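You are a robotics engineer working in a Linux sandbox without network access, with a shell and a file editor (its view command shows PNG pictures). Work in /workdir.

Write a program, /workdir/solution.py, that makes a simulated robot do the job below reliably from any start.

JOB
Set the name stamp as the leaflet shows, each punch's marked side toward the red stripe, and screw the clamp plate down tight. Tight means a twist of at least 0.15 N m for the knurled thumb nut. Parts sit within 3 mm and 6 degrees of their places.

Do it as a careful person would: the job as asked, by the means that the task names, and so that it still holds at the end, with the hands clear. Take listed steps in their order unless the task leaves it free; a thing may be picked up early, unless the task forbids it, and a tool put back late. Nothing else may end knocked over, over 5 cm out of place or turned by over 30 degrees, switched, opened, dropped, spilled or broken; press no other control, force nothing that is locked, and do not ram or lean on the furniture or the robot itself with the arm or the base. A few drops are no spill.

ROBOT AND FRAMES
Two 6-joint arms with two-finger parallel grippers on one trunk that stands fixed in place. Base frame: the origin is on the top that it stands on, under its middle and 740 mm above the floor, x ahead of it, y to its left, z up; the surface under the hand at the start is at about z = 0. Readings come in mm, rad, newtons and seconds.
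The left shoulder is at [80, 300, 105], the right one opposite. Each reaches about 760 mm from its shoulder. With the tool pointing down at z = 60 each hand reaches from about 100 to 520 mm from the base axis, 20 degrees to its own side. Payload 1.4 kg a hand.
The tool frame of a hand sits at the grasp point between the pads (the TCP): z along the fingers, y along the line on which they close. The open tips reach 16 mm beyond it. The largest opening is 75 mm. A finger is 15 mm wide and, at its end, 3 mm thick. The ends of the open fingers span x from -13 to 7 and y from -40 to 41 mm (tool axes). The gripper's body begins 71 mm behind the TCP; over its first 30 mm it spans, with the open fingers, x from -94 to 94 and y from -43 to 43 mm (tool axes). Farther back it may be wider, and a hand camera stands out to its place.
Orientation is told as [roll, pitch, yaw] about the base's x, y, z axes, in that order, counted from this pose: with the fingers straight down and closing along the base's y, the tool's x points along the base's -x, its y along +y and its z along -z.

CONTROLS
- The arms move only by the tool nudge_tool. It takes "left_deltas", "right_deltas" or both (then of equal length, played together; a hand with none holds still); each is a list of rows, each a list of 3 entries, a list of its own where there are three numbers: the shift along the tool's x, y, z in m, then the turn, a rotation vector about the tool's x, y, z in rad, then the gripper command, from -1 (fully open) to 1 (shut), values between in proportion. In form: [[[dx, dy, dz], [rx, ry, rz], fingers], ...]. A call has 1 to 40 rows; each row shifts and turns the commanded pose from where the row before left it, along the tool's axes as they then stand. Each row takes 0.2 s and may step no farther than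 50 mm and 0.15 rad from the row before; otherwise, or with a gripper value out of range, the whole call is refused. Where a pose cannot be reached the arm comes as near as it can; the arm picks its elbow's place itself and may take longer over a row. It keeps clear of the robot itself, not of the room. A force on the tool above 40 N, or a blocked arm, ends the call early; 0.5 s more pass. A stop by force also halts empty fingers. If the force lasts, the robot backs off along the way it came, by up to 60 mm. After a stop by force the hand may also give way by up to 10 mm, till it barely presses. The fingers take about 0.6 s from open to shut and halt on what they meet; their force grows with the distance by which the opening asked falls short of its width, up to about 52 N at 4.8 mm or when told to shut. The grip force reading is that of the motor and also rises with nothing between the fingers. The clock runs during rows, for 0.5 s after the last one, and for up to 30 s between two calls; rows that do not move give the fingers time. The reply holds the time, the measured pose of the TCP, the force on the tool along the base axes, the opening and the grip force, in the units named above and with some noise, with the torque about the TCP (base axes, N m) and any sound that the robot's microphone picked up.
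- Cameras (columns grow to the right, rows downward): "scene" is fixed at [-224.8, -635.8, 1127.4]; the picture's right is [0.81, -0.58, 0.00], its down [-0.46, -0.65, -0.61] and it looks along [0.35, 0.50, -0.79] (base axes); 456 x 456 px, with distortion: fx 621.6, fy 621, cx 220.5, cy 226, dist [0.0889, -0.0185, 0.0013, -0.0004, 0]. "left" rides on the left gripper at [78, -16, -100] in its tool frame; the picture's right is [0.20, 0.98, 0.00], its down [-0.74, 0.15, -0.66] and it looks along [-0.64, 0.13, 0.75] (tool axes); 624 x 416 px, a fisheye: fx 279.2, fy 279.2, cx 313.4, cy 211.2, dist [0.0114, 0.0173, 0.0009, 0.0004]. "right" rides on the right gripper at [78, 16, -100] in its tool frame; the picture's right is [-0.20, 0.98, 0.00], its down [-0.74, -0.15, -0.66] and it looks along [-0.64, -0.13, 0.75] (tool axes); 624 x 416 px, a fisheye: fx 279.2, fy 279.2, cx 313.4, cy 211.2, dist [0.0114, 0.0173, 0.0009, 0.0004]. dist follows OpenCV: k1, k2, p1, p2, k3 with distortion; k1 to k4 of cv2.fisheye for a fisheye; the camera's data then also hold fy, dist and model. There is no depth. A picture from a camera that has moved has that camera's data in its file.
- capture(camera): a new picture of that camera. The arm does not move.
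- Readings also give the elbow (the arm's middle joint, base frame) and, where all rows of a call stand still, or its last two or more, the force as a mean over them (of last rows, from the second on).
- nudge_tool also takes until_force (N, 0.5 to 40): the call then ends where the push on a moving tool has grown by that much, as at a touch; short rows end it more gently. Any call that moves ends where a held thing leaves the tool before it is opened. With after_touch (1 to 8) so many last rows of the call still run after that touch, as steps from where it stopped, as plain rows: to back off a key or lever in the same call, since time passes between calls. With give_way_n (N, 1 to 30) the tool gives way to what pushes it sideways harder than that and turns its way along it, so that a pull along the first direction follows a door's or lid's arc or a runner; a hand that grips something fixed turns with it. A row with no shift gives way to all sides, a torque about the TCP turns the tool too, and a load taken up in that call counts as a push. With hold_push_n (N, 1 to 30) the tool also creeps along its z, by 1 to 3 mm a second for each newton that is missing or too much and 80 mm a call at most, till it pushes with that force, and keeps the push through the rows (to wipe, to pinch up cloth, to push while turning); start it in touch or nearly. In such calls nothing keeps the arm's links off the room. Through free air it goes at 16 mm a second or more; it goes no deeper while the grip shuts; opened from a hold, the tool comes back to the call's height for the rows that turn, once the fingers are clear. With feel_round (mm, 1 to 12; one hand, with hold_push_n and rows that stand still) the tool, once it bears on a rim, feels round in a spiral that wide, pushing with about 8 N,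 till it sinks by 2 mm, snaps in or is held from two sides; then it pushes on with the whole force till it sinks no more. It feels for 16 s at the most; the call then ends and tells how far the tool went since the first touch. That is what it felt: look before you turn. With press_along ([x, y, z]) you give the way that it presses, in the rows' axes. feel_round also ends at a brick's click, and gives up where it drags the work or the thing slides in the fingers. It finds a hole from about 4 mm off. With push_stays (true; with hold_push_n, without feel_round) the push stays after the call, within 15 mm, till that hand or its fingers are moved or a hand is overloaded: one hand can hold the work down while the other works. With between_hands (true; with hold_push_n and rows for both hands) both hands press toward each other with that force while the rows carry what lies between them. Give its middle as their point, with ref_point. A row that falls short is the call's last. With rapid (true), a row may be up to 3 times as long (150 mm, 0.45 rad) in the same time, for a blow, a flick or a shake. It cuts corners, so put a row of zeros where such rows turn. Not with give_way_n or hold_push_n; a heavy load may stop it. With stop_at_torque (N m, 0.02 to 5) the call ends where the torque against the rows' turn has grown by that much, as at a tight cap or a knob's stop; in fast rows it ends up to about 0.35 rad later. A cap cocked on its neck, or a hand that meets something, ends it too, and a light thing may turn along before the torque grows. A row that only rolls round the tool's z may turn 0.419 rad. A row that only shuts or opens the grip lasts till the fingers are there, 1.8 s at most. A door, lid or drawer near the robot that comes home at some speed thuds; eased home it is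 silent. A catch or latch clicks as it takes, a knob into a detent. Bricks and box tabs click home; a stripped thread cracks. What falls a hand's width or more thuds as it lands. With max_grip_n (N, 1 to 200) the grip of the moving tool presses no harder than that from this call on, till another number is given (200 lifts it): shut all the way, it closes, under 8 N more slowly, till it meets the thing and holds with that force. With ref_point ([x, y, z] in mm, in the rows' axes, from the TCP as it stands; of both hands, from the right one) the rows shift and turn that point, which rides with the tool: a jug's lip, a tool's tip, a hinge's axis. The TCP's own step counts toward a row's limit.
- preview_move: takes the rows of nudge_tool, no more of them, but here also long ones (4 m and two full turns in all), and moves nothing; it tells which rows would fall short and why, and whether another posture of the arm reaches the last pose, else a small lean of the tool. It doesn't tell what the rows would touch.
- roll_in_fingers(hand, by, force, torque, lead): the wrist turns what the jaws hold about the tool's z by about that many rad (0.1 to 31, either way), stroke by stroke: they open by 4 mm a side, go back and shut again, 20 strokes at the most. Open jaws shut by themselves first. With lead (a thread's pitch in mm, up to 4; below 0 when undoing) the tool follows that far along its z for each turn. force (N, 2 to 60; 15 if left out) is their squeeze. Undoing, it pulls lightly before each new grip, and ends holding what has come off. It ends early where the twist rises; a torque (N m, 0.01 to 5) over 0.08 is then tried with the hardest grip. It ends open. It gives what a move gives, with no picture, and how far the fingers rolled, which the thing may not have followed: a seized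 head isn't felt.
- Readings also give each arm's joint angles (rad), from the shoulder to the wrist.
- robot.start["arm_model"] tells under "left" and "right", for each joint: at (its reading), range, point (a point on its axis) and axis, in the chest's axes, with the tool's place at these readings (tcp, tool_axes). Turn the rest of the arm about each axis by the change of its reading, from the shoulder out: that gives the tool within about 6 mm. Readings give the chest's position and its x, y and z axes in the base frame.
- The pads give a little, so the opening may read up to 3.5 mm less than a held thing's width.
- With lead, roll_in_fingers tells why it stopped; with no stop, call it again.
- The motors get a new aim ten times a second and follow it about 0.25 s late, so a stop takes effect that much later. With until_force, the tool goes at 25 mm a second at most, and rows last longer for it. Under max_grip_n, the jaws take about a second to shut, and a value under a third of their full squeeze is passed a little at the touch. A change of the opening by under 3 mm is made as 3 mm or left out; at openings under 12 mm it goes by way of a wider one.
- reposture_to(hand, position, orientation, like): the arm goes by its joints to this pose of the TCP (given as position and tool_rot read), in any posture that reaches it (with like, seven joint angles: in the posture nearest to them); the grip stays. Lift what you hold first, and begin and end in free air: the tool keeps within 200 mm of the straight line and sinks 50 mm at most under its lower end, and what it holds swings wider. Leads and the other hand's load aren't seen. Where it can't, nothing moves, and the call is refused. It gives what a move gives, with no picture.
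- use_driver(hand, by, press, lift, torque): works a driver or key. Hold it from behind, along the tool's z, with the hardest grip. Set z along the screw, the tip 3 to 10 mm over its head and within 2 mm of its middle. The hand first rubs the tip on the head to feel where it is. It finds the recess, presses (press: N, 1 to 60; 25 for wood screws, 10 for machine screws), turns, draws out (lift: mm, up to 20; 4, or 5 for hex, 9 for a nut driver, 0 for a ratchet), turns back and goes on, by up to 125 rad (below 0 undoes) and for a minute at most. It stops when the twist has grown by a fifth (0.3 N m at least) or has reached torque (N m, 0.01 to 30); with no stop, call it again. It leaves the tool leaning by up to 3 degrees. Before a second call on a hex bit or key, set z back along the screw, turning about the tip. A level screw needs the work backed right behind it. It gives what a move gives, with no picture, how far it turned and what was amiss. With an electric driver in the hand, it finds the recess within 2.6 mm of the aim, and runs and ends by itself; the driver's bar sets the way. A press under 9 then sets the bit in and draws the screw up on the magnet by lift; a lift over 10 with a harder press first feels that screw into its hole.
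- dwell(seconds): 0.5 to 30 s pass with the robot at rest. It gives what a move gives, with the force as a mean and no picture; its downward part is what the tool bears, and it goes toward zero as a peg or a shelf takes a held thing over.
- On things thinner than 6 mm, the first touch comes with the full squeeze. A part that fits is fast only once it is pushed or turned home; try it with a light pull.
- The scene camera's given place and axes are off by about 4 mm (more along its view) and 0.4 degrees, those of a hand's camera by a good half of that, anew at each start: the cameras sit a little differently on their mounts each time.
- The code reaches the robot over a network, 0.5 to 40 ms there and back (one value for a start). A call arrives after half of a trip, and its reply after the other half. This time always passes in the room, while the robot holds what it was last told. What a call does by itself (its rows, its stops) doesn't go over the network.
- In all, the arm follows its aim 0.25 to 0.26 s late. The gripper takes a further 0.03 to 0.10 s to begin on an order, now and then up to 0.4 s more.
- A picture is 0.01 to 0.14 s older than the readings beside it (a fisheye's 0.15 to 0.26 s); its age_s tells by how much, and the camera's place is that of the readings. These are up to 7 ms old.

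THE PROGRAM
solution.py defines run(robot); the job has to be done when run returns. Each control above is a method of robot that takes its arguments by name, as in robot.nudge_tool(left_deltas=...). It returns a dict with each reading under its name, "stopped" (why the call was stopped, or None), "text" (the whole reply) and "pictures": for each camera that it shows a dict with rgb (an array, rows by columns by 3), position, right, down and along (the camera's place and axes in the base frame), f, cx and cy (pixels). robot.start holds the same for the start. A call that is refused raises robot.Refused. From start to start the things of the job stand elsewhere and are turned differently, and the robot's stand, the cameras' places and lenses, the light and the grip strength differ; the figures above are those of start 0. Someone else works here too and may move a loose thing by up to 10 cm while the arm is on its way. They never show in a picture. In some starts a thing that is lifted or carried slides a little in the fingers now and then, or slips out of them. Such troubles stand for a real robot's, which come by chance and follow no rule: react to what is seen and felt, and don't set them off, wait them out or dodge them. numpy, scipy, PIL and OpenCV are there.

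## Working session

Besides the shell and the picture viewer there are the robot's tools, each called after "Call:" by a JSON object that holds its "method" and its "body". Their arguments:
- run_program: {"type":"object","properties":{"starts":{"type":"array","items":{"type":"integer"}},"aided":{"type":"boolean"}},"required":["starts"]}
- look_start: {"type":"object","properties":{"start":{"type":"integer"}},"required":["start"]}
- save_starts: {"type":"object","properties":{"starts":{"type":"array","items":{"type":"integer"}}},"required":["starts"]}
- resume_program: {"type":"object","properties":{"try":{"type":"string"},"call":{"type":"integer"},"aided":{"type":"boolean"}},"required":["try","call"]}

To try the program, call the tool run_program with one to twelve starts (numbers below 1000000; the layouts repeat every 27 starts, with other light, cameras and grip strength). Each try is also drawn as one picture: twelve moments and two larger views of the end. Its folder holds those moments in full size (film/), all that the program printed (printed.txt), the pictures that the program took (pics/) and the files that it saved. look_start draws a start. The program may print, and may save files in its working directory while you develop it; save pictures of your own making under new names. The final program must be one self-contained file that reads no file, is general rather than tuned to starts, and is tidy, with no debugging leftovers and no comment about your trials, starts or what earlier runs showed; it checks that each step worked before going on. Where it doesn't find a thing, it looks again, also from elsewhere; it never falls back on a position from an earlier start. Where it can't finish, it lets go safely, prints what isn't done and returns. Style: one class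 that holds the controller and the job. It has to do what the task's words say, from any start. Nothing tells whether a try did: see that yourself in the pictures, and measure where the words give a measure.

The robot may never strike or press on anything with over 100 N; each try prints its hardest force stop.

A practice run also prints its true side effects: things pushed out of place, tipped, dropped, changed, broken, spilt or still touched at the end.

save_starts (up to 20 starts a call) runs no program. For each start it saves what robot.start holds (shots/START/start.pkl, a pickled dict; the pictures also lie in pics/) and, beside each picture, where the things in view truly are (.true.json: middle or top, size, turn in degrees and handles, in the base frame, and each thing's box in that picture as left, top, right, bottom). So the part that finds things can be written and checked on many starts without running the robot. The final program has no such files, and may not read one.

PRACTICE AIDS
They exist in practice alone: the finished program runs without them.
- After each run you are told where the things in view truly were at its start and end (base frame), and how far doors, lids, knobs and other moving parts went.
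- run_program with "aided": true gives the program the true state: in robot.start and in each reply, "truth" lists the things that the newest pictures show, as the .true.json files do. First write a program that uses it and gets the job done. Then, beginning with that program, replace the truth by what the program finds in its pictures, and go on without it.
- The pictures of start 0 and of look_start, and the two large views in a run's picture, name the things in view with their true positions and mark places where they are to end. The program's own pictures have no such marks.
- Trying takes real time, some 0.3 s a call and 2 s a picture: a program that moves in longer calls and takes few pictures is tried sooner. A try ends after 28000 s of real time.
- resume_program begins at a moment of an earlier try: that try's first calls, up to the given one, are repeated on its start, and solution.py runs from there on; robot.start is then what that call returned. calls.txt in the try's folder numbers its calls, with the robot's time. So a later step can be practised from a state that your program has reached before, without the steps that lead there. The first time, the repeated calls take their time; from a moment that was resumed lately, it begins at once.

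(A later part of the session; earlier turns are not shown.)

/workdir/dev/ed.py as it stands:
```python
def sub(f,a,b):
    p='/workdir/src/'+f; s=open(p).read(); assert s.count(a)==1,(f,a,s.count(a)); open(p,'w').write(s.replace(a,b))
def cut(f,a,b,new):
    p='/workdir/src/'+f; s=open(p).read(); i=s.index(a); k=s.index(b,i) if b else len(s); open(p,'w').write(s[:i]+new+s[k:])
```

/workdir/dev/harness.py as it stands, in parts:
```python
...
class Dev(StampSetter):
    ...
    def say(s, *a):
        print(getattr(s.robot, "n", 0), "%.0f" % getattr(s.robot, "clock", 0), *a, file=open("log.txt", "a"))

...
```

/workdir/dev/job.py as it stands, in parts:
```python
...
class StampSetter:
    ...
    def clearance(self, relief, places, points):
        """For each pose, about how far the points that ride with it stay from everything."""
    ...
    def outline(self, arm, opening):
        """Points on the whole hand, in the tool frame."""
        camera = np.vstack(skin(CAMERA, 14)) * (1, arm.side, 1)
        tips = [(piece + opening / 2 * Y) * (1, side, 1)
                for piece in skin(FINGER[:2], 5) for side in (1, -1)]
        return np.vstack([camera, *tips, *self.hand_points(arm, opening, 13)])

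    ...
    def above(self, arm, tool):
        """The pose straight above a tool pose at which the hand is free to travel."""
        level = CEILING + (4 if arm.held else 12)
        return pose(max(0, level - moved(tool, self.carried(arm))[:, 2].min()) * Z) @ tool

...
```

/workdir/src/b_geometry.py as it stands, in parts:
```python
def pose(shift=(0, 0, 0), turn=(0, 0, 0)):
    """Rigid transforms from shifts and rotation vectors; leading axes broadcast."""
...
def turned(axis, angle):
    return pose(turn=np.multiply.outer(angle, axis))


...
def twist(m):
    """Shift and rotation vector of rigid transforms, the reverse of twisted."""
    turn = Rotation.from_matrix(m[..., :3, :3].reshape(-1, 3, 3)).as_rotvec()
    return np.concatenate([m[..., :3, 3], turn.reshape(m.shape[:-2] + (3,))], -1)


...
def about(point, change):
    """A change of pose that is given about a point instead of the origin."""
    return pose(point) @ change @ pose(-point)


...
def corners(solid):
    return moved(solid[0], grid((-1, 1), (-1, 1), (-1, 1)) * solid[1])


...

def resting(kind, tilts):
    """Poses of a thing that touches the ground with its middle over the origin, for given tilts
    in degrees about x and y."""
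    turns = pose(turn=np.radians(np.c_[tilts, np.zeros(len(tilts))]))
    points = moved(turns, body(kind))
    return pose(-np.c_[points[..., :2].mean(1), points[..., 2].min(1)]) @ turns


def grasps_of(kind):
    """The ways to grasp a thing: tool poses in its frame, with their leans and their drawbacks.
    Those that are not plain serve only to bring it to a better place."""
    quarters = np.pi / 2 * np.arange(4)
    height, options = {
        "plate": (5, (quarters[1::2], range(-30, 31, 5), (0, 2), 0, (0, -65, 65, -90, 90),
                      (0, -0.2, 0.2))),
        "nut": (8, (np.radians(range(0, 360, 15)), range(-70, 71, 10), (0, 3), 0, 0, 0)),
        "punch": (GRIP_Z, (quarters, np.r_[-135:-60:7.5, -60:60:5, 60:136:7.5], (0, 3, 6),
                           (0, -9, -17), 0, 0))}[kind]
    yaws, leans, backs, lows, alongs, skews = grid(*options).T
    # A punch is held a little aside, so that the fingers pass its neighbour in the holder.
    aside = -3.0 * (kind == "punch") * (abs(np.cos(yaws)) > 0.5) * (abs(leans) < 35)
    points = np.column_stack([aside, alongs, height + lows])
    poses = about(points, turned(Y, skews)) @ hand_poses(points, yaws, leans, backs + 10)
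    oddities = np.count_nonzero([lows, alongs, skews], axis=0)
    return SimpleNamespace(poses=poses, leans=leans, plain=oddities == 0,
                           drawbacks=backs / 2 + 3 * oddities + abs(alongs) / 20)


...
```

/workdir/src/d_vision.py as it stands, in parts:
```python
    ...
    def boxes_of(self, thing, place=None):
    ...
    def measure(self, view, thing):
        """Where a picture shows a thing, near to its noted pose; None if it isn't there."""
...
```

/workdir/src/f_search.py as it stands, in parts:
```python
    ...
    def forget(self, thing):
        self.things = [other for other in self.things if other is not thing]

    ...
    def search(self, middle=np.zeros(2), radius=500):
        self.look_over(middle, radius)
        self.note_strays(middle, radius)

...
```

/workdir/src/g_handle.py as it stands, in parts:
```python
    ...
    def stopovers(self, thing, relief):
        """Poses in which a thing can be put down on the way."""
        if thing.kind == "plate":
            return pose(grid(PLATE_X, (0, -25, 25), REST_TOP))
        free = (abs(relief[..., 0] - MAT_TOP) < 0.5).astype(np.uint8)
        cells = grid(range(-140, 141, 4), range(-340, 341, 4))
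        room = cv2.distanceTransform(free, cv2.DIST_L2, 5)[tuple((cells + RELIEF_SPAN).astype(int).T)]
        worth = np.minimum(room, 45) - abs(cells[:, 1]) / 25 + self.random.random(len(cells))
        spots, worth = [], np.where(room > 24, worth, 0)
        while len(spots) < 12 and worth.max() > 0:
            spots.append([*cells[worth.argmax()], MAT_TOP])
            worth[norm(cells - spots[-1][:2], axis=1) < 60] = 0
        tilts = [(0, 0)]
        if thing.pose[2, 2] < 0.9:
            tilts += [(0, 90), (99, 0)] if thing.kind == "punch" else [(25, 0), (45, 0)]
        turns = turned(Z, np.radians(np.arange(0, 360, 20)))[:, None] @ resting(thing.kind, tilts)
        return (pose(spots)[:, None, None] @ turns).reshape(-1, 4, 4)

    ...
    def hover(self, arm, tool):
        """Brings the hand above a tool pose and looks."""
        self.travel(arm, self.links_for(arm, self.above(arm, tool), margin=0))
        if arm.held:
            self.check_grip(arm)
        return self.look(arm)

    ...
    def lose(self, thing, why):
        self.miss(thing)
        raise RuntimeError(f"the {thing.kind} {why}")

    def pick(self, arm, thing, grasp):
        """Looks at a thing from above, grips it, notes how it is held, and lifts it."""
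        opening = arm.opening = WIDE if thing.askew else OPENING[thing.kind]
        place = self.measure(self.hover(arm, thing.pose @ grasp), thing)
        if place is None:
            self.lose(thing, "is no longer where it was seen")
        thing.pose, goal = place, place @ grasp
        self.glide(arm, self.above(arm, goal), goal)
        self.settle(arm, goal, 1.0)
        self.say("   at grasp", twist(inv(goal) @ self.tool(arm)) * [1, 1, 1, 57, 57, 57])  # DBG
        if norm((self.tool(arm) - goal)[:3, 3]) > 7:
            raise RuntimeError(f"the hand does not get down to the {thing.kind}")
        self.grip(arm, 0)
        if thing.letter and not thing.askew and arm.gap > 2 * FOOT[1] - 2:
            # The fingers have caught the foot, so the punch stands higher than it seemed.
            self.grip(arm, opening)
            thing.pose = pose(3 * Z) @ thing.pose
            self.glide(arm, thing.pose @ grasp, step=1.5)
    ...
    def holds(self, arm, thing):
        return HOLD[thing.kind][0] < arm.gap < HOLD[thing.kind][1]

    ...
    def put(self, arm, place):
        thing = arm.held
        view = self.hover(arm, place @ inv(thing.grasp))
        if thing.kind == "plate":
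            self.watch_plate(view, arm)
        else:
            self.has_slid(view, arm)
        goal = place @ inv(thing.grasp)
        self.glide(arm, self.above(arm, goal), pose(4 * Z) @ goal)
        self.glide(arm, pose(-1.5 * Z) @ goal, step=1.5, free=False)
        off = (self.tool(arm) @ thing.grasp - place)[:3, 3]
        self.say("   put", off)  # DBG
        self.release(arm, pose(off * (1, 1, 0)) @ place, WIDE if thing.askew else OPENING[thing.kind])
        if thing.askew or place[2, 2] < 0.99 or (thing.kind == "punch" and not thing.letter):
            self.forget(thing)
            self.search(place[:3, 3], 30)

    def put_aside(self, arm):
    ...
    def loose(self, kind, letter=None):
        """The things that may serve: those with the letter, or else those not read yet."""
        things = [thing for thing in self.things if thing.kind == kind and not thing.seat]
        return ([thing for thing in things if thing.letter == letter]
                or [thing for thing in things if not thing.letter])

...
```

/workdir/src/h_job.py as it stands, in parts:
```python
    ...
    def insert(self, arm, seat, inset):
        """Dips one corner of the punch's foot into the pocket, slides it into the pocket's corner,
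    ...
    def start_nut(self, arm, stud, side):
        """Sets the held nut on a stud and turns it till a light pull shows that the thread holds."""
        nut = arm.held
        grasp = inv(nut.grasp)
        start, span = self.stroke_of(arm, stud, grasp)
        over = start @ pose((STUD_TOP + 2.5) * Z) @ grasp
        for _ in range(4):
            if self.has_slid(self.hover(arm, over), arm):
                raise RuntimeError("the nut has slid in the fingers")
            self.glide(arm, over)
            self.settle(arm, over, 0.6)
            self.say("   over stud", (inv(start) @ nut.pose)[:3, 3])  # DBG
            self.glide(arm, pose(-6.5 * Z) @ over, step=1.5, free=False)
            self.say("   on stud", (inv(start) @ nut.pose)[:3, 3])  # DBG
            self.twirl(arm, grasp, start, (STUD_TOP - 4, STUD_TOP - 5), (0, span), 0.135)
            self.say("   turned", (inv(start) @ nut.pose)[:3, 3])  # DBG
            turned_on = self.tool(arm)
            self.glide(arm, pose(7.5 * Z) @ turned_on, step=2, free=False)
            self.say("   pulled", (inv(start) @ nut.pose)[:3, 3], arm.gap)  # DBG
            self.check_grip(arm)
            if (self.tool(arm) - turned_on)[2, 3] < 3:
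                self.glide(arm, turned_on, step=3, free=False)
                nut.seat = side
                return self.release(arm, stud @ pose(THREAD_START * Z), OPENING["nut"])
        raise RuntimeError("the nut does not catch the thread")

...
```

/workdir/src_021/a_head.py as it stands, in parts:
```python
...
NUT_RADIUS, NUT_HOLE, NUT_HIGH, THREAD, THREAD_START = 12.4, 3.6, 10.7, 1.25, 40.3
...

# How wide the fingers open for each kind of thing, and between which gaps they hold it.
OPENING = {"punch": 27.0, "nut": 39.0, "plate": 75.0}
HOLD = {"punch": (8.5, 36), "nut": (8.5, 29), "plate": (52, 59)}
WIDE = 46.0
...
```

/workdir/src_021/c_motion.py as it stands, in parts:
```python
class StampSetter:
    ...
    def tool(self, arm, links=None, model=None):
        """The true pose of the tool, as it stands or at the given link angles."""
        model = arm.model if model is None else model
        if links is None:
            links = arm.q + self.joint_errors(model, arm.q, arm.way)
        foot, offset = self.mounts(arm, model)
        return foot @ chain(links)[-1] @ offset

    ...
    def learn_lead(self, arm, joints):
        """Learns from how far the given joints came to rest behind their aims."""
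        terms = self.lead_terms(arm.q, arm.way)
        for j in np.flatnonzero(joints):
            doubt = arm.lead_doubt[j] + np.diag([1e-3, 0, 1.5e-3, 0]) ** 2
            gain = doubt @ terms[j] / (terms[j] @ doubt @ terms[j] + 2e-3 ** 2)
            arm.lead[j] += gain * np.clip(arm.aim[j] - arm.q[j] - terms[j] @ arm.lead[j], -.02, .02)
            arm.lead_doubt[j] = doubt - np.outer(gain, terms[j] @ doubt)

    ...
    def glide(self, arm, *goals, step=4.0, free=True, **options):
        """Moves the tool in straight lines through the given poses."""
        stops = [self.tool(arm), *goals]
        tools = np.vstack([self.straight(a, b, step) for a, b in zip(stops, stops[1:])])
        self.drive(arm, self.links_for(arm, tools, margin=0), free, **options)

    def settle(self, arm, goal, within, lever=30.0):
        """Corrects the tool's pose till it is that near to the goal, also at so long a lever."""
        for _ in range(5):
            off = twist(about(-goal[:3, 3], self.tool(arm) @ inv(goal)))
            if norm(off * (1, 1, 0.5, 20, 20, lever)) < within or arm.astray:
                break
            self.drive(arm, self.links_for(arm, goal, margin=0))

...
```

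View /workdir/v/a.png

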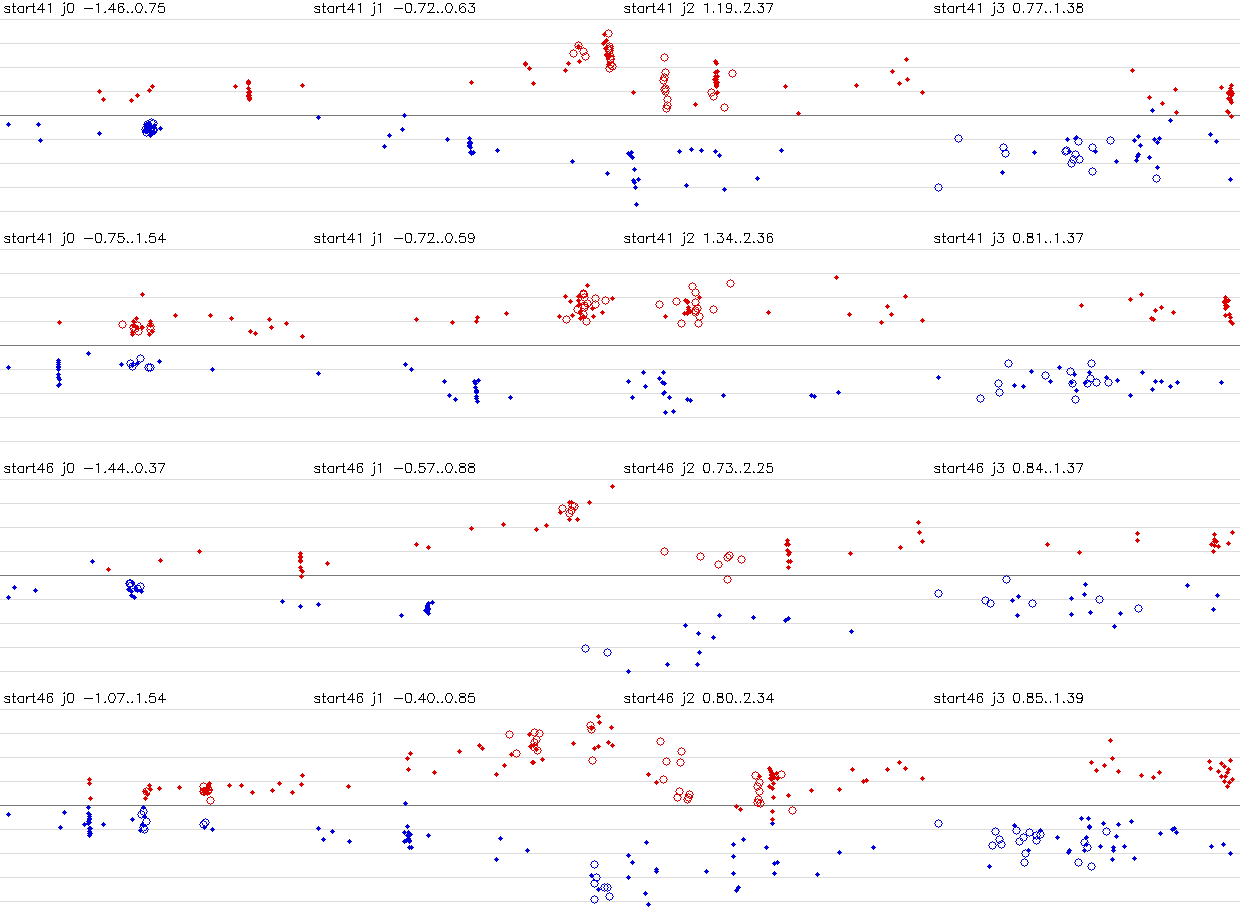

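```bash
cd /workdir && for f in runs/0{19,20,21,22}_*/log.txt; do awk '/holds/{if(n)printf "%d ",n; n=0} /pulled/{n++} END{if(n)printf "%d ",n; printf "| "}' $f; done; echo; python3 - <<'E'
import sys; sys.path.insert(0,'dev')
from ed import *
A,C,V,S,G,J,B='a_head.py','c_motion.py','d_vision.py','f_search.py','g_handle.py','h_job.py','b_geometry.py'
sub(C,"np.diag([1e-3, 0, 1.5e-3, 0]) ** 2","np.diag([3e-4, 0, 5e-4, 0]) ** 2")
sub(C,"@ terms[j] + 2e-3 ** 2)","@ terms[j] + 4e-3 ** 2)")
sub(B,'''        "nut": (8, (np.radians(range(0, 360, 15)), range(-70, 71, 10), (0, 3), 0, 0, 0)),''','''        "nut": (8, (np.radians(range(0, 360, 15)), np.r_[-140, -130, -70:71:10, 130, 140], (0, 3),
                    (0, -5), 0, 0)),''')
sub(B,'''def resting(kind''','''def overturned(nut):
    """The pose of a nut with its other face up."""
    return nut @ about(NUT_HIGH / 2 * Z, turned(X, np.pi))


def resting(kind''')
sub(G,'''else [(25, 0), (45, 0)]''','''else [(25, 0), (45, 0), (90, 0), (180, 0)]''')
sub(G,'''        if thing.askew or place[2, 2] < 0.99 or (thing.kind == "punch" and not thing.letter):
            self.forget(thing)
            self.search(place[:3, 3], 30)
''','''        if thing.askew or abs(place[2, 2]) < 0.99 or (thing.kind == "punch" and not thing.letter):
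            self.forget(thing)
            self.search(place[:3, 3], 30)
            for nut in self.loose("nut") if thing.kind == "nut" else ():
                if nut.pose[:3, 2] @ place[:3, 2] < -0.5:
                    nut.pose = overturned(nut.pose)
''')
sub(J,'''        raise RuntimeError("the nut does not catch the thread")''','''        # Both faces look alike, but only one takes the thread.
        nut.grasp = overturned(nut.grasp)
        raise RuntimeError("the nut does not catch the thread, and is to be turned over")''')
sub(A,'''# How wide the fingers open for each kind of thing, and between which gaps they hold it.''','''# How wide the fingers open at least for each kind of thing, and between which gaps they hold it.''')
sub(A,'''"nut": (8.5, 29)''','''"nut": (20, 29)''')
sub(G,'''        return HOLD[thing.kind][0] < arm.gap < HOLD[thing.kind][1]''','''        least, most = HOLD["punch" if thing.askew else thing.kind]
        return least < arm.gap < most''')
cut(G,'''    def pick(self''','''        self.say("   at grasp"''','''    def opening_for(self, arm, thing, tool):
        """How wide the fingers open around a thing: wider than they have to where there is room."""
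        least, relief = WIDE if thing.askew else OPENING[thing.kind], self.relief(but=[thing])
        openings = np.minimum(least + np.array([0, 6, 12]), 75)
        rooms = [self.clearance(relief, pose(5 * Z) @ tool, self.outline(arm, wide)) for wide in openings]
        return float(openings[np.argmax(np.minimum(rooms, 7) + openings / 20)])

    def pick(self, arm, thing, grasp):
        """Looks at a thing from above, grips it, notes how it is held, and lifts it."""
        opening = arm.opening = self.opening_for(arm, thing, thing.pose @ grasp)
        place = self.measure(self.hover(arm, thing.pose @ grasp), thing)
        if place is None:
            self.lose(thing, "is no longer where it was seen")
        thing.pose, goal = place, place @ grasp
        near = pose((np.ptp(corners(self.boxes_of(thing)[-1])[:, 2]) + 3) * Z) @ goal
        self.glide(arm, self.above(arm, goal), near)
        self.settle(arm, near, 2.5)
        self.glide(arm, goal, step=3)
        self.say("   down", opening, twist(inv(goal) @ self.tool(arm))[:3])  # DBG
        self.settle(arm, goal, 1.0)
''')
E
```

```text
| | 1 1 | 1 1 | | 1 1 | 1 1 | 1 1 | 1 1 | | | 1 | | 1 1 | 1 1 | 1 1 | 1 | | | | | | 1 1 | 1 4 4 4 4 4 4 4 | 1 1 | 1 1 | 1 1 | 1 1 | 1 4 4 4 4 4 | 1 1 | 1 1 | 
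```

```bash
cd /workdir && ls && ls dev src && cat build.sh && wc -l src/*.py && cat src/a_head.py src/b_geometry.py
```

```text
__pycache__
build.sh
dev
mont.py
pics
runs
shots
solution.py
src
src_019
src_021
start0
tr.py
v
dev:
__pycache__
ba.pkl
ba.py
cam.py
ctl.py
ed.py
err.py
err2.py
ex.py
fr.py
harness.py
hv.py
job.py
kin.py
lay.py
lf.py
off.py
pf.py
pv.py
rp.py
sc1.py
sc2.py
sheet.py
sol_019.py
sol_020.py
sol_022.py
t1.py
t10.py
t11.py
t12.py
t13.py
t2.py
t20.py
t21.py
t22.py
t23.py
t24.py
t25.py
t26.py
t27.py
t28.py
t29.py
t3.py
t30.py
t4.py
t40.py
t41.py
t5.py
t6.py
t7.py
t8.py
t9.py
tex.pkl
vw.py

src:
a_head.py
b_geometry.py
c_motion.py
d_vision.py
e_room.py
f_search.py
g_handle.py
h_job.py
# usage: sh build.sh [dev [SCENARIO_FILE] | final]
cd /workdir; cat src/[a-z]_*.py > dev/job.py
if [ "$1" = dev ]; then cat dev/job.py dev/harness.py $2 > solution.py; fi
if [ "$1" = final ]; then grep -v '# DBG$' dev/job.py | cat -s > /tmp/s.py; python3 dev/tidy.py; fi
python3 -m py_compile dev/job.py solution.py
   111 src/a_head.py
   270 src/b_geometry.py
   172 src/c_motion.py
   419 src/d_vision.py
    99 src/e_room.py
   245 src/f_search.py
   315 src/g_handle.py
   276 src/h_job.py
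  1907 total
"""Sets the name stamp: the punches into the holder, the clamp plate on top, both nuts tight.

Lengths are in mm, angles in rad. Places are kept in the frame of the felt mat: its origin is on
the table under the mat's middle, x points away from the robot, y to the left and z up. The arms'
readings are too far off for this job, so every hand picture is matched to the edges of the mat,
the holder and the plate, and that match keeps a model of each arm calibrated.
"""
import re
from functools import cache, partial
from types import SimpleNamespace

import cv2
import numpy as np
from numpy.linalg import inv, norm
from scipy import ndimage
from scipy.spatial.transform import Rotation
from scipy.special import expit

X, Y, Z = np.eye(3)

# The job. Each line: the x of its row on the holder, and its letters from right to left.
LINES = ((15, "DIVRASHA"), (-15, "BRASS"))
SEATS = [(row, index) for row, (_, letters) in enumerate(LINES) for index in range(len(letters))]
PITCH = 19.0
TIGHT, WRIST_FRICTION = 0.15, 0.18

# The station. Sizes come as half lengths in x and y.
MAT, MAT_TOP = (159.3, 369.2), 9.2
HOLDER, HOLDER_TOP, HOLDER_X = (31.2, 128.1), 27.5, 30.0
POCKET, POCKET_FLOOR = (9.15, 7.6), 15.5
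STUD_Y, STUD_TOP = 112.0, 43.0
PLATE, PLATE_THICK, PLATE_X, REST_TOP = (28.22, 127.25), 6.0, -85.0, 19.4
SLOTS = ((15, (6.74, 75.15)), (-15, (6.74, 46.64)))
LEAFLET_HALF, LEAFLET_LEAN = 210.0, 0.53
NUT_RADIUS, NUT_HOLE, NUT_HIGH, THREAD, THREAD_START = 12.4, 3.6, 10.7, 1.25, 40.3

# A punch: the origin is under its foot and its marked side faces -y. Boxes: half x, half y, z, z.
FOOT, SHANK = (7.3, 8.8, 0.0, 11.0), (7.5, 5.8, 11.0, 30.0)
FACE_Z, MARK_Z, GRIP_Z = 31.25, 20.0, 22.5
STROKES = {
    "A": [[(-4, -4.1), (0, 4.2), (4, -4.1)], [(-2.5, -1.65), (2.5, -1.65)]],
    "B": [[(-4.1, .2), (2.5, .1), (3.5, 2.8), (1.6, 4.2), (-4.1, 4.2), (-4.1, -4.2), (2, -4.2),
           (4.2, -2.9), (3.2, .5)]],
    "D": [[(-4.1, -4.2), (-4.1, 4.2), (.85, 4.2), (4.1, 2.2), (4.1, -2.2), (.85, -4.2),
           (-4.1, -4.2)]],
    "E": [[(4.1, 4.2), (-4.1, 4.2), (-4.1, -4.2), (4.1, -4.2)], [(-4.1, 0), (2.1, 0)]],
    "H": [[(-4.1, -4.2), (-4.1, 4.2)], [(4.1, -4.2), (4.1, 4.2)], [(-4.1, 0), (4.1, 0)]],
    "I": [[(0, -4.2), (0, 4.2)], [(-2.1, 4.2), (2.1, 4.2)], [(-2.1, -4.2), (2.1, -4.2)]],
    "K": [[(-4, -4.1), (-4, 4.1)], [(4, 4.1), (-3.9, -.9)], [(-1.2, .9), (4, -4.1)]],
    "L": [[(-4.1, 4.1), (-4.1, -4.2), (4, -4.2)]],
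    "R": [[(-4.1, -4.1), (-4.1, 4.2), (2, 4.2), (4.2, 2.6), (3.1, -.1), (-4.1, -.5)],
          [(-.2, -.3), (3.9, -4.1)]],
    "S": [[(3.9, 3.1), (1.8, 4.3), (-2, 4.3), (-4.1, 2.8), (-3.6, .75), (3.6, -.75), (4.1, -2.8),
           (2, -4.3), (-1.8, -4.3), (-3.9, -3.1)]],
    "V": [[(-4, 4.2), (0, -4.1), (4, 4.2)]],
}
SYMMETRIC = "HIS"
# How well the edges of a thing have to match those of the pictures when it is first found.
OUTLINE_MATCH = {"punch": 0.33, "nut": 0.48}

# The channels that are made of each picture. PLAIN is low only for dark grey, as on the fingers.
LIGHT, GREEN, BLUE, PLAIN = range(4)

# An arm: the step to each joint and its axis, from the shoulder out, then the step to the TCP.
LINKS = ((0, 0, 105), (20, 0, 0), (0, 0, 264), (-60, 0, 245), (0, 0, 74.5), (0, 0, 0))
AXES = (Z, Y, Y, Y, X, Z)
TCP = np.array([44, 0, 165.8])
LOW = np.array([-2.58, -1.536, 0.035, -1.536, -1.536, -2.059])
HIGH = np.array([2.58, 2.059, 3.054, 1.536, 1.536, 2.059])
STIFFNESS = np.array([80, 80, 80, 10, 10, 10])
DOWN = np.diag([-1.0, 1, -1, 1])
PARKED = np.array([0.35, 0.0, 1.55, 1.35, 0, 0])

# Spread of an arm's calibration: base twist, joint zeros, sag, slack, tool twist, local twist.
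ARM_SPREAD = np.array([15, 15, 8, .02, .025, .03] + [.03] * 6 + [0, .01, .01, .015, .015, 0]
                      + [.002] * 6 + [3, 3, 3, .01, .01, .01] + [.4, .4, .4, .002, .002, .002])
ARM_SLACK = np.array([-.003, -.001, 0, -.002, -.003, -.004])
# How far a joint's aim has to lead it: friction, friction per load, offset, offset per load.
LEAD = np.array([[9, 0, 0, 0], [0, 19, 0, 2], [4, 14, 0, 2],
                 [14, 0, 0, 20], [14, 20, 0, 35], [14, 0, 0, 0]]) * 1e-3

# The hand in the tool frame, as cross-sections (z, x from, x to, y from, y to). A finger's y counts
# from its pad; the camera's is that of the left hand.
FINGER = ((16, -6, 7, 0, 2.5), (2, -18, 7.5, 0, 4.5), (-22, -38, 8.5, 0, 11), (-42, -60, 9.5, 0, 18),
          (-58, -94, 11, 0, 25), (-72, -94, 11, 0, 25))
PALM = ((-60, -94, 11, -47, 47), (-92, -94, 11, -47, 47))
WRIST = ((-92, -78, -10, -35, 35), (-205, -78, -10, -35, 35))
CAMERA = ((-93, 68, 96, -31, -1), (-105, 0, 96, -31, -1), (-135, -10, 85, -31, -1))
# Balls around the left hand, by which the robot keeps it off its own body: middle and radius.
BALLS = np.array([(-43, 0, -85, 69), (83, -20, -124, 15), (-23, 0, -42, 62)])
# The edges that a finger shows its camera: from, to, the side that is not finger.
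FINGER_EDGES = (((7, 2, 14), (7.5, 4, 2), Y), ((7.5, 3.9, -2), (9, 11.2, -30), Y),
                ((6, .8, 14.8), (6, 2, 14.8), X + Z), ((5, .6, 16), (-5, .6, 16), -Y),
                ((-9, .35, 12), (-36, 1.5, -20), -Y))

# The height map that keeps the hands off things: its half size, and how much its layers are grown.
RELIEF_SPAN = np.array([460, 720])
RELIEF_GROWTH = np.array([0, 2, 4, 7, 12])
# Hands and what they carry travel above this height, which nothing on the table reaches.
CEILING = 49.0

# How wide the fingers open at least for each kind of thing, and between which gaps they hold it.
OPENING = {"punch": 27.0, "nut": 39.0, "plate": 75.0}
HOLD = {"punch": (8.5, 36), "nut": (20, 29), "plate": (52, 59)}
WIDE = 46.0
# What it costs to put a thing down and grasp it anew, on the scale of StampSetter.effort.
REGRASP = 12.0
# How far the hand may lean, in degrees, while it turns a nut.
NUT_LEANS = np.array([0, 10])
# How a punch is turned about the leading corner of its foot as it enters its pocket.
TILT = np.radians([10, -12, 0])


def pose(shift=(0, 0, 0), turn=(0, 0, 0)):
    """Rigid transforms from shifts and rotation vectors; leading axes broadcast."""
    shift, turn = np.broadcast_arrays(np.array(shift, float), np.array(turn, float))
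    out = np.zeros(shift.shape[:-1] + (4, 4))
    out[..., :3, :3] = Rotation.from_rotvec(turn.reshape(-1, 3).copy()).as_matrix().reshape(
        shift.shape + (3,))
    out[..., :3, 3] = shift
    out[..., 3, 3] = 1
    return out


def turned(axis, angle):
    return pose(turn=np.multiply.outer(angle, axis))


def twisted(six):
    return pose(six[..., :3], six[..., 3:])


def twist(m):
    """Shift and rotation vector of rigid transforms, the reverse of twisted."""
    turn = Rotation.from_matrix(m[..., :3, :3].reshape(-1, 3, 3)).as_rotvec()
    return np.concatenate([m[..., :3, 3], turn.reshape(m.shape[:-2] + (3,))], -1)


def moved(m, points):
    return np.asarray(points, float) @ np.swapaxes(m[..., :3, :3], -1, -2) + m[..., None, :3, 3]


def about(point, change):
    """A change of pose that is given about a point instead of the origin."""
    return pose(point) @ change @ pose(-point)


def heading(m):
    return np.arctan2(m[..., 1, 0], m[..., 0, 0])


def grid(*axes):
    """All combinations of the given values, one a row."""
    return np.stack(np.meshgrid(*axes, indexing="ij"), -1).reshape(-1, len(axes)).astype(float)


def lowest(values):
    """The indices of the least of some values."""
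    return np.unravel_index(np.argmin(values), np.shape(values))


def box(place, half_x, half_y, bottom, top):
    """A box as the pose of its middle and its half lengths."""
    return place @ pose((0, 0, (bottom + top) / 2)), np.array([half_x, half_y, (top - bottom) / 2])


def corners(solid):
    return moved(solid[0], grid((-1, 1), (-1, 1), (-1, 1)) * solid[1])


def skin(sections, step):
    """Points on the surface through a row of cross-sections, one array for each stretch."""
    stretches = []
    for a, b in zip(sections, sections[1:]):
        points = []
        for z, x0, x1, y0, y1 in np.linspace(a, b, int(abs(b[0] - a[0]) / step) + 2):
            xs, ys = (np.linspace(p, q, int((q - p) / step) + 2) for p, q in ((x0, x1), (y0, y1)))
            points += [grid(xs, (y0, y1), z), grid((x0, x1), ys[1:-1], z)]
        stretches.append(np.vstack(points))
    return stretches


def chain(q):
    """The frames of an arm's joints and of its tool, from the foot of the arm."""
    frames = [np.eye(4)]
    for i, (link, axis) in enumerate(zip(LINKS, AXES)):
        frames.append(frames[-1] @ pose(link, np.multiply.outer(q[..., i], axis)))
    return frames[1:] + [frames[-1] @ pose(TCP)]


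def joints_for(tool):
    """The joint angles, elbow up, for tool poses; NaN where they are out of reach."""
    wrist = tool[..., :3, 3] - tool[..., :3, :3] @ TCP - LINKS[0]
    swing = np.arctan2(wrist[..., 1], wrist[..., 0])
    r = turned(Z, -swing) @ tool
    pitch = np.arctan2(r[..., 0, 2], r[..., 2, 2]) % (2 * np.pi)
    out = np.hypot(wrist[..., 0], wrist[..., 1]) - LINKS[1][0] - LINKS[4][2] * np.sin(pitch)
    up = wrist[..., 2] - LINKS[4][2] * np.cos(pitch)
    upper, fore = norm(LINKS[2]), norm(LINKS[3])
    cosine = (out ** 2 + up ** 2 - upper ** 2 - fore ** 2) / (2 * upper * fore)
    bend = np.arccos(np.where(abs(cosine) < 1, cosine, np.nan))
    shoulder = np.arctan2(out, up) - np.arctan2(fore * np.sin(bend), upper + fore * np.cos(bend))
    elbow = bend - np.arctan2(LINKS[3][0], LINKS[3][2])
    return np.stack([swing, shoulder, elbow, pitch - shoulder - elbow,
                     -np.arcsin(r[..., 1, 2]), np.arctan2(r[..., 1, 0], r[..., 1, 1])], -1)


def torques(q, point, force):
    """The torque about each joint, in N m, of a force at a point of the tool."""
    frames = chain(q)
    at = moved(frames[-1], [point])[..., 0, :]
    return np.stack([np.cross(f[..., :3, :3] @ axis, at - f[..., :3, 3]) @ force
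                     for f, axis in zip(frames, AXES)], -1) / 1000


def load(q):
    """The lever of the hand's weight about each joint, in units of 300 mm."""
    return torques(q, (-44, 0, -110), Z) / 0.3


def eased(count):
    """Fractions of a way for so many rows, slow at both ends."""
    return (1 - np.cos(np.linspace(0, np.pi, max(int(count), 1) + 1)[1:])) / 2


def camera_pose(picture):
    axes = np.column_stack([picture["right"], picture["down"], picture["along"]])
    return pose(picture["position"], Rotation.from_matrix(axes).as_rotvec())


def pixels(lens, points):
    """Columns and rows of points that are given in the camera's axes."""
    x, y, z = np.moveaxis(points, -1, 0)
    k = lens["dist"]
    if lens["model"] == "fisheye":
        radius = np.hypot(x, y) + 1e-9
        angle = np.minimum(np.arctan2(radius, z), 1.8)
        scale = angle * np.polyval([k[3], k[2], k[1], k[0], 1], angle ** 2) / radius
    else:
        scale = np.polyval([k[4], k[1], k[0], 1], (x * x + y * y) / z ** 2) / z
    return np.stack([lens["f"] * x * scale + lens["cx"], lens["fy"] * y * scale + lens["cy"]], -1)


def project(view, points):
    return pixels(view.lens, (points - view.pose[:3, 3]) @ view.pose[:3, :3])


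def sample(image, where, outside=0.0):
    """An image's values at columns and rows."""
    return ndimage.map_coordinates(image, [where[..., 1], where[..., 0]], order=1, cval=outside)


def edge(start, end, side, channel, step=4.0, fine=False):
    """Points along an edge as rows: place, direction, the side on which the channel is higher,
    the channel, and whether the edge is too near to others for a wide search."""
    length = norm(np.subtract(end, start))
    points = np.linspace(start, end, max(3, int(length / step)))
    rest = np.r_[np.subtract(end, start) / length, side, channel, fine]
    return np.hstack([points, np.tile(rest, (len(points), 1))])


def rectangle(middle, half, inward, channel, trim, **options):
    """The edges of a level rectangle; inward is 1 where the channel is higher inside, else -1."""
    return np.vstack([edge(middle + out * far - along * (long - trim),
                           middle + out * far + along * (long - trim),
                           -inward * out, channel, **options)
                      for axis, along, far, long in ((X, Y, *half), (Y, X, *half[::-1]))
                      for out in (axis, -axis)])


def stroke_image(letter, points, blur):
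    """How white a punch's mirrored letter is at points of its face."""
    a, b = (np.array([p for line in STROKES[letter] for p in line[part]]) * (-1, 1)
            for part in (slice(None, -1), slice(1, None)))
    offset = points[..., None, :2] - a
    along = np.clip((offset * (b - a)).sum(-1) / ((b - a) ** 2).sum(-1), 0, 1)
    return expit((1 - norm(offset - along[..., None] * (b - a), axis=-1).min(-1)) / blur)


def best_place(points, image, patches, angles):
    """Where a pattern of weighted rectangles (weight, x, y, half x, half y) best fits a top view."""
    cell = points[1, 0, 0] - points[0, 0, 0]
    reach = int(max(np.hypot(abs(x) + a, abs(y) + b) for _, x, y, a, b in patches) / cell)
    steps = cell * np.arange(-reach, reach + 1)
    scores = []
    for angle in angles:
        local = moved(turned(Z, -angle), grid(steps, steps, 0))
        pattern = sum(weight * (abs(local[:, 0] - x) < a) * (abs(local[:, 1] - y) < b)
                      for weight, x, y, a, b in patches).reshape(len(steps), -1)
        scores.append(cv2.filter2D(image.astype(np.float32), -1, pattern / abs(pattern).sum(),
                                   borderType=cv2.BORDER_CONSTANT))
    turn, *at = lowest(-np.array(scores))
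    return pose(points[tuple(at)], angles[turn] * Z)


def plane(xs, ys, z):
    return grid(xs, ys, z).reshape(len(xs), len(ys), 3)


def hand_poses(points, yaws, leans, back=0.0):
    """Tool poses that point at given places from above. A lean tips the hand to its camera's side."""
    return (pose(points, np.multiply.outer(yaws, Z)) @ DOWN @ turned(Y, -np.radians(leans))
            @ pose(np.multiply.outer(back, -Z)))


@cache
def creases(kind):
    """Points along the edges of a punch or a nut, as rows of four vectors: the place, the stretch
    of edge that it stands for, and the normals of the faces that show it."""
    if kind == "nut":
        rims = [(radius * X + z * Z, radius / 10 * Y, up, side) for z, up in ((0, -Z), (NUT_HIGH, Z))
                for radius, side in ((NUT_RADIUS, X), (NUT_HOLE, up))]
        return moved(turned(Z, np.radians(np.arange(0, 360, 12))), np.vstack(rims)).reshape(-1, 4, 3)
    rows = []
    for place, half in (box(np.eye(4), *part) for part in (FOOT, SHANK)):
        for along, first, second in ((X, Y, Z), (Y, X, Z), (Z, X, Y)):
            for a, b, step in grid((-1, 1), (-1, 1), (-0.7, -0.25, 0.25, 0.7)):
                point = place[:3, 3] + (a * first + b * second + step * along) * half
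                waist = abs(point[2] - FOOT[3]) < 0.1 and along is not Z
                rows.append((point, 0.3 * along * half, a * first, a * first if waist else b * second))
    return np.array(rows)


def body(kind):
    """Points along the edges of a punch or a nut, the corners included."""
    places, stretches = creases(kind)[:, :2].swapaxes(0, 1)
    return np.vstack([places - stretches, places + stretches])


def middle_of(thing):
    return moved(thing.pose, body(thing.kind)).mean(0)


def overturned(nut):
    """The pose of a nut with its other face up."""
    return nut @ about(NUT_HIGH / 2 * Z, turned(X, np.pi))


def resting(kind, tilts):
    """Poses of a thing that touches the ground with its middle over the origin, for given tilts
    in degrees about x and y."""
    turns = pose(turn=np.radians(np.c_[tilts, np.zeros(len(tilts))]))
    points = moved(turns, body(kind))
    return pose(-np.c_[points[..., :2].mean(1), points[..., 2].min(1)]) @ turns


def grasps_of(kind):
    """The ways to grasp a thing: tool poses in its frame, with their leans and their drawbacks.
    Those that are not plain serve only to bring it to a better place."""
    quarters = np.pi / 2 * np.arange(4)
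    height, options = {
        "plate": (5, (quarters[1::2], range(-30, 31, 5), (0, 2), 0, (0, -65, 65, -90, 90),
                      (0, -0.2, 0.2))),
        "nut": (8, (np.radians(range(0, 360, 15)), np.r_[-140, -130, -70:71:10, 130, 140], (0, 3),
                    (0, -5), 0, 0)),
        "punch": (GRIP_Z, (quarters, np.r_[-135:-60:7.5, -60:60:5, 60:136:7.5], (0, 3, 6),
                           (0, -9, -17), 0, 0))}[kind]
    yaws, leans, backs, lows, alongs, skews = grid(*options).T
    # A punch is held a little aside, so that the fingers pass its neighbour in the holder.
    aside = -3.0 * (kind == "punch") * (abs(np.cos(yaws)) > 0.5) * (abs(leans) < 35)
    points = np.column_stack([aside, alongs, height + lows])
    poses = about(points, turned(Y, skews)) @ hand_poses(points, yaws, leans, backs + 10)
    oddities = np.count_nonzero([lows, alongs, skews], axis=0)
    return SimpleNamespace(poses=poses, leans=leans, plain=oddities == 0,
                           drawbacks=backs / 2 + 3 * oddities + abs(alongs) / 20)


def best_route(first, costs, finish, drawbacks):
    """The cheapest way from a first grasp over stopovers to a last grasp; the costs are given by
    arm, stopover and grasp. Gives its cost, the first arm and grasp, and the stopovers."""
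    onward, route = finish, []
    for _ in range(4):
        pick = costs + (onward + drawbacks)[:, None]
        put = costs + pick.min((0, 2))[:, None] + REGRASP
        onward = np.minimum(finish, put.min(1))
    total = first + put.min(1)
    arm, grasp = lowest(total)
    while not route or (len(route) < 4 and onward[arm, grasp] < finish[arm, grasp]):
        route.append(put[arm, :, grasp].argmin())
        arm, grasp = lowest(pick[:, route[-1]])
    return total.min(), lowest(total), route
```

```bash
cd /workdir && cat src/c_motion.py
```

```text
class StampSetter:
    """The controller of both arms, and the job."""

    def __init__(self, robot):
        self.robot = robot
        self.arms = [self.new_arm("left", 1), self.new_arm("right", -1)]
        self.base = np.eye(4)
        self.holder = pose((HOLDER_X, 0, 0))
        self.plate = self.new_thing("plate", pose((PLATE_X, 0, REST_TOP)))
        self.plate_is_landmark = True
        self.patterns = self.letter_patterns()
        self.leaflet = SimpleNamespace(pose=pose((MAT[0] + 10, 0, 0), LEAFLET_LEAN * Y), half=500)
        self.grasps = {kind: grasps_of(kind) for kind in OPENING}
        self.things, self.views, self.reads, self.lost = [], [], [], []
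        self.random = np.random.default_rng(0)
        self.surveyed, self.tight, self.troubles = False, [], 0

    def new_thing(self, kind, place):
        """A punch's letter is None till it is read, and sided tells that its marked side is known.
        A thing that is grasped askew turns in the fingers by an unknown angle."""
        return SimpleNamespace(kind=kind, pose=place, letter=None, match=0.0, sided=False,
                               seat=None, grasp=None, askew=False)

    # The arms' models

    def new_arm(self, name, side):
        start = self.robot.start
        arm = SimpleNamespace(
            name=name, side=side, foot=pose((60, 300 * side, 0)), way=np.zeros(6), held=None,
            model=np.r_[np.zeros(18), ARM_SLACK, np.zeros(12)], doubt=np.diag(ARM_SPREAD ** 2),
            lead=LEAD.copy(), lead_doubt=np.tile(np.eye(4) * 3e-3 ** 2, (6, 1, 1)),
            push=np.zeros(6), opening=75.0, astray=True, parked=False, outlooks=None,
            looks=0, barred=[])
        self.read(arm, start)
        arm.aim = arm.last_look = arm.q
        arm.camera = inv(arm.foot @ chain(arm.q)[-1]) @ camera_pose(start["pictures"][name])
        return arm

    def read(self, arm, reply):
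        turn = Rotation.from_euler("xyz", reply[arm.name + "_tool_rot"]).as_rotvec()
        arm.q = joints_for(inv(arm.foot) @ pose(reply[arm.name + "_position"], turn) @ DOWN)
        arm.gap = reply[arm.name + "_finger_gap"]
        arm.reply = reply

    def joint_errors(self, model, q, way):
        """By how much the links truly stand beyond the motors' readings."""
        return model[..., 6:12] + model[..., 12:18] * load(q) + model[..., 18:24] * way

    def mounts(self, arm, model):
        """The true pose of an arm's foot, and the offset of its tool."""
        return (self.base @ arm.foot @ twisted(model[..., :6]),
                twisted(model[..., 24:30] + model[..., 30:]))

    def links(self, arm):
        return arm.q + self.joint_errors(arm.model, arm.q, arm.way)

    def tool(self, arm, links=None, model=None):
        """The true pose of the tool, as it stands or at the given link angles."""
        model = arm.model if model is None else model
        if links is None:
            links = arm.q + self.joint_errors(model, arm.q, arm.way)
        foot, offset = self.mounts(arm, model)
        return foot @ chain(links)[-1] @ offset

    def links_for(self, arm, tool, margin=0.05):
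        """The link angles for true tool poses; NaN where a joint would be near its limit."""
        foot, offset = self.mounts(arm, arm.model)
        links = joints_for(inv(foot) @ tool @ inv(offset))
        q = links - arm.model[6:12]
        return np.where(((q > LOW + margin) & (q < HIGH - margin)).all(-1)[..., None], links, np.nan)

    def lead_terms(self, q, way):
        weight = load(q)
        return np.stack([way, way * abs(weight), np.ones_like(weight), weight], -1)

    def learn_lead(self, arm, joints):
        """Learns from how far the given joints came to rest behind their aims."""
        terms = self.lead_terms(arm.q, arm.way)
        for j in np.flatnonzero(joints):
            doubt = arm.lead_doubt[j] + np.diag([3e-4, 0, 5e-4, 0]) ** 2
            gain = doubt @ terms[j] / (terms[j] @ doubt @ terms[j] + 4e-3 ** 2)
            arm.lead[j] += gain * np.clip(arm.aim[j] - arm.q[j] - terms[j] @ arm.lead[j], -.02, .02)
            arm.lead_doubt[j] = doubt - np.outer(gain, terms[j] @ doubt)

    # Motion

    def rows(self, arm, aims):
        """Joint aims as the argument of a move."""
        tools = chain(np.vstack([arm.aim, aims]))[-1]
        return {arm.name + "_deltas": [
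            [(step[:3] / 1000).tolist(), step[3:].tolist(), 1 - arm.opening / 37.5]
            for step in twist(inv(tools[:-1]) @ tools[1:])]}

    def send(self, arm, aims, **options):
        """Plays joint aims as rows. Tells whether they all ran."""
        tools = chain(np.vstack([arm.aim, aims]))[-1]
        steps = twist(inv(tools[:-1]) @ tools[1:])
        splits = np.maximum(norm(steps[:, :3], axis=1) / 45, norm(steps[:, 3:], axis=1) / 0.14)
        splits /= 3 if options.get("rapid") else 1
        aims = np.vstack([np.linspace(a, b, int(n) + 2)[1:]
                          for a, b, n in zip(np.vstack([arm.aim, aims]), aims, splits)])
        for part in np.split(aims, range(40, len(aims), 40)):
            reply = self.robot.nudge_tool(**self.rows(arm, part), **options)
            self.read(arm, reply)
            arm.aim, arm.parked = part[-1], False
            if reply["stopped"] or any("out of reach" in key for key in reply):
                arm.aim, arm.push, arm.astray = arm.q, np.zeros(6), True
                return False
        return True

    def drive(self, arm, path, free=True, push=(0, 0, 0), **options):
        """Takes the links along a path. Each joint's aim leads it by its friction, and by what
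        it takes to push with the given force. A move that touches something is not free.
        Tells whether the arm got to the end."""
        path = np.atleast_2d(path)
        if np.isnan(path).any():
            raise RuntimeError("a pose is out of reach")
        at, aim, aims, driven = self.links(arm), arm.aim - arm.push, [], np.zeros(6, bool)
        for links in path:
            going = abs(links - at) > 8e-4
            arm.way = np.where(going, np.sign(links - at), arm.way)
            q = links - self.joint_errors(arm.model, links - arm.model[6:12], arm.way)
            aim = np.where(going, q + (self.lead_terms(q, arm.way) * arm.lead).sum(-1), aim)
            at, driven = np.where(going, links, at), driven | going
            aims.append(aim)
        aims, push = np.array(aims + aims[-1:]), torques(path[-1], 25 * Z, push) / STIFFNESS
        aims += np.linspace(arm.push, push, len(aims))
        arm.push = push
        arrived = self.send(arm, np.clip(aims, LOW + 0.005, HIGH - 0.005), **options)
        if arm.held:
            arm.held.pose = self.tool(arm) @ arm.held.grasp
        if arm.reply["stopped"]:
            raise RuntimeError(arm.reply["stopped"])
        if free and arrived:
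            self.learn_lead(arm, driven)
        return arrived

    def straight(self, start, goal, step):
        """Tool poses from one to another, about so many mm apart."""
        way = twist(inv(start) @ goal)
        count = max(norm(way[:3]), 150 * norm(way[3:])) / step + 1
        return start @ twisted(np.multiply.outer(eased(count), way))

    def glide(self, arm, *goals, step=4.0, free=True, **options):
        """Moves the tool in straight lines through the given poses."""
        stops = [self.tool(arm), *goals]
        tools = np.vstack([self.straight(a, b, step) for a, b in zip(stops, stops[1:])])
        self.drive(arm, self.links_for(arm, tools, margin=0), free, **options)

    def settle(self, arm, goal, within, lever=30.0):
        """Corrects the tool's pose till it is that near to the goal, also at so long a lever."""
        for _ in range(5):
            off = twist(about(-goal[:3, 3], self.tool(arm) @ inv(goal)))
            if norm(off * (1, 1, 0.5, 20, 20, lever)) < within or arm.astray:
                break
            self.drive(arm, self.links_for(arm, goal, margin=0))

    def resync(self, arm):
        """In free air, makes the robot's commanded pose the one that is kept here."""
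        tool, (swing, shoulder, elbow, pitch, side, roll) = arm.foot @ chain(arm.aim)[-1], arm.aim
        like = [-arm.side * swing, shoulder, 0, elbow, pitch, np.pi / 2 - arm.side * side,
                -arm.side * roll]
        self.read(arm, self.robot.reposture_to(
            hand=arm.name, position=tool[:3, 3].tolist(), like=[float(v) for v in like],
            orientation=Rotation.from_matrix((tool @ DOWN)[:3, :3]).as_euler("xyz").tolist()))
        arm.astray = False

    def grip(self, arm, opening):
        arm.opening = float(np.clip(opening, 0, 75))
        self.send(arm, [arm.aim] * 2)
```

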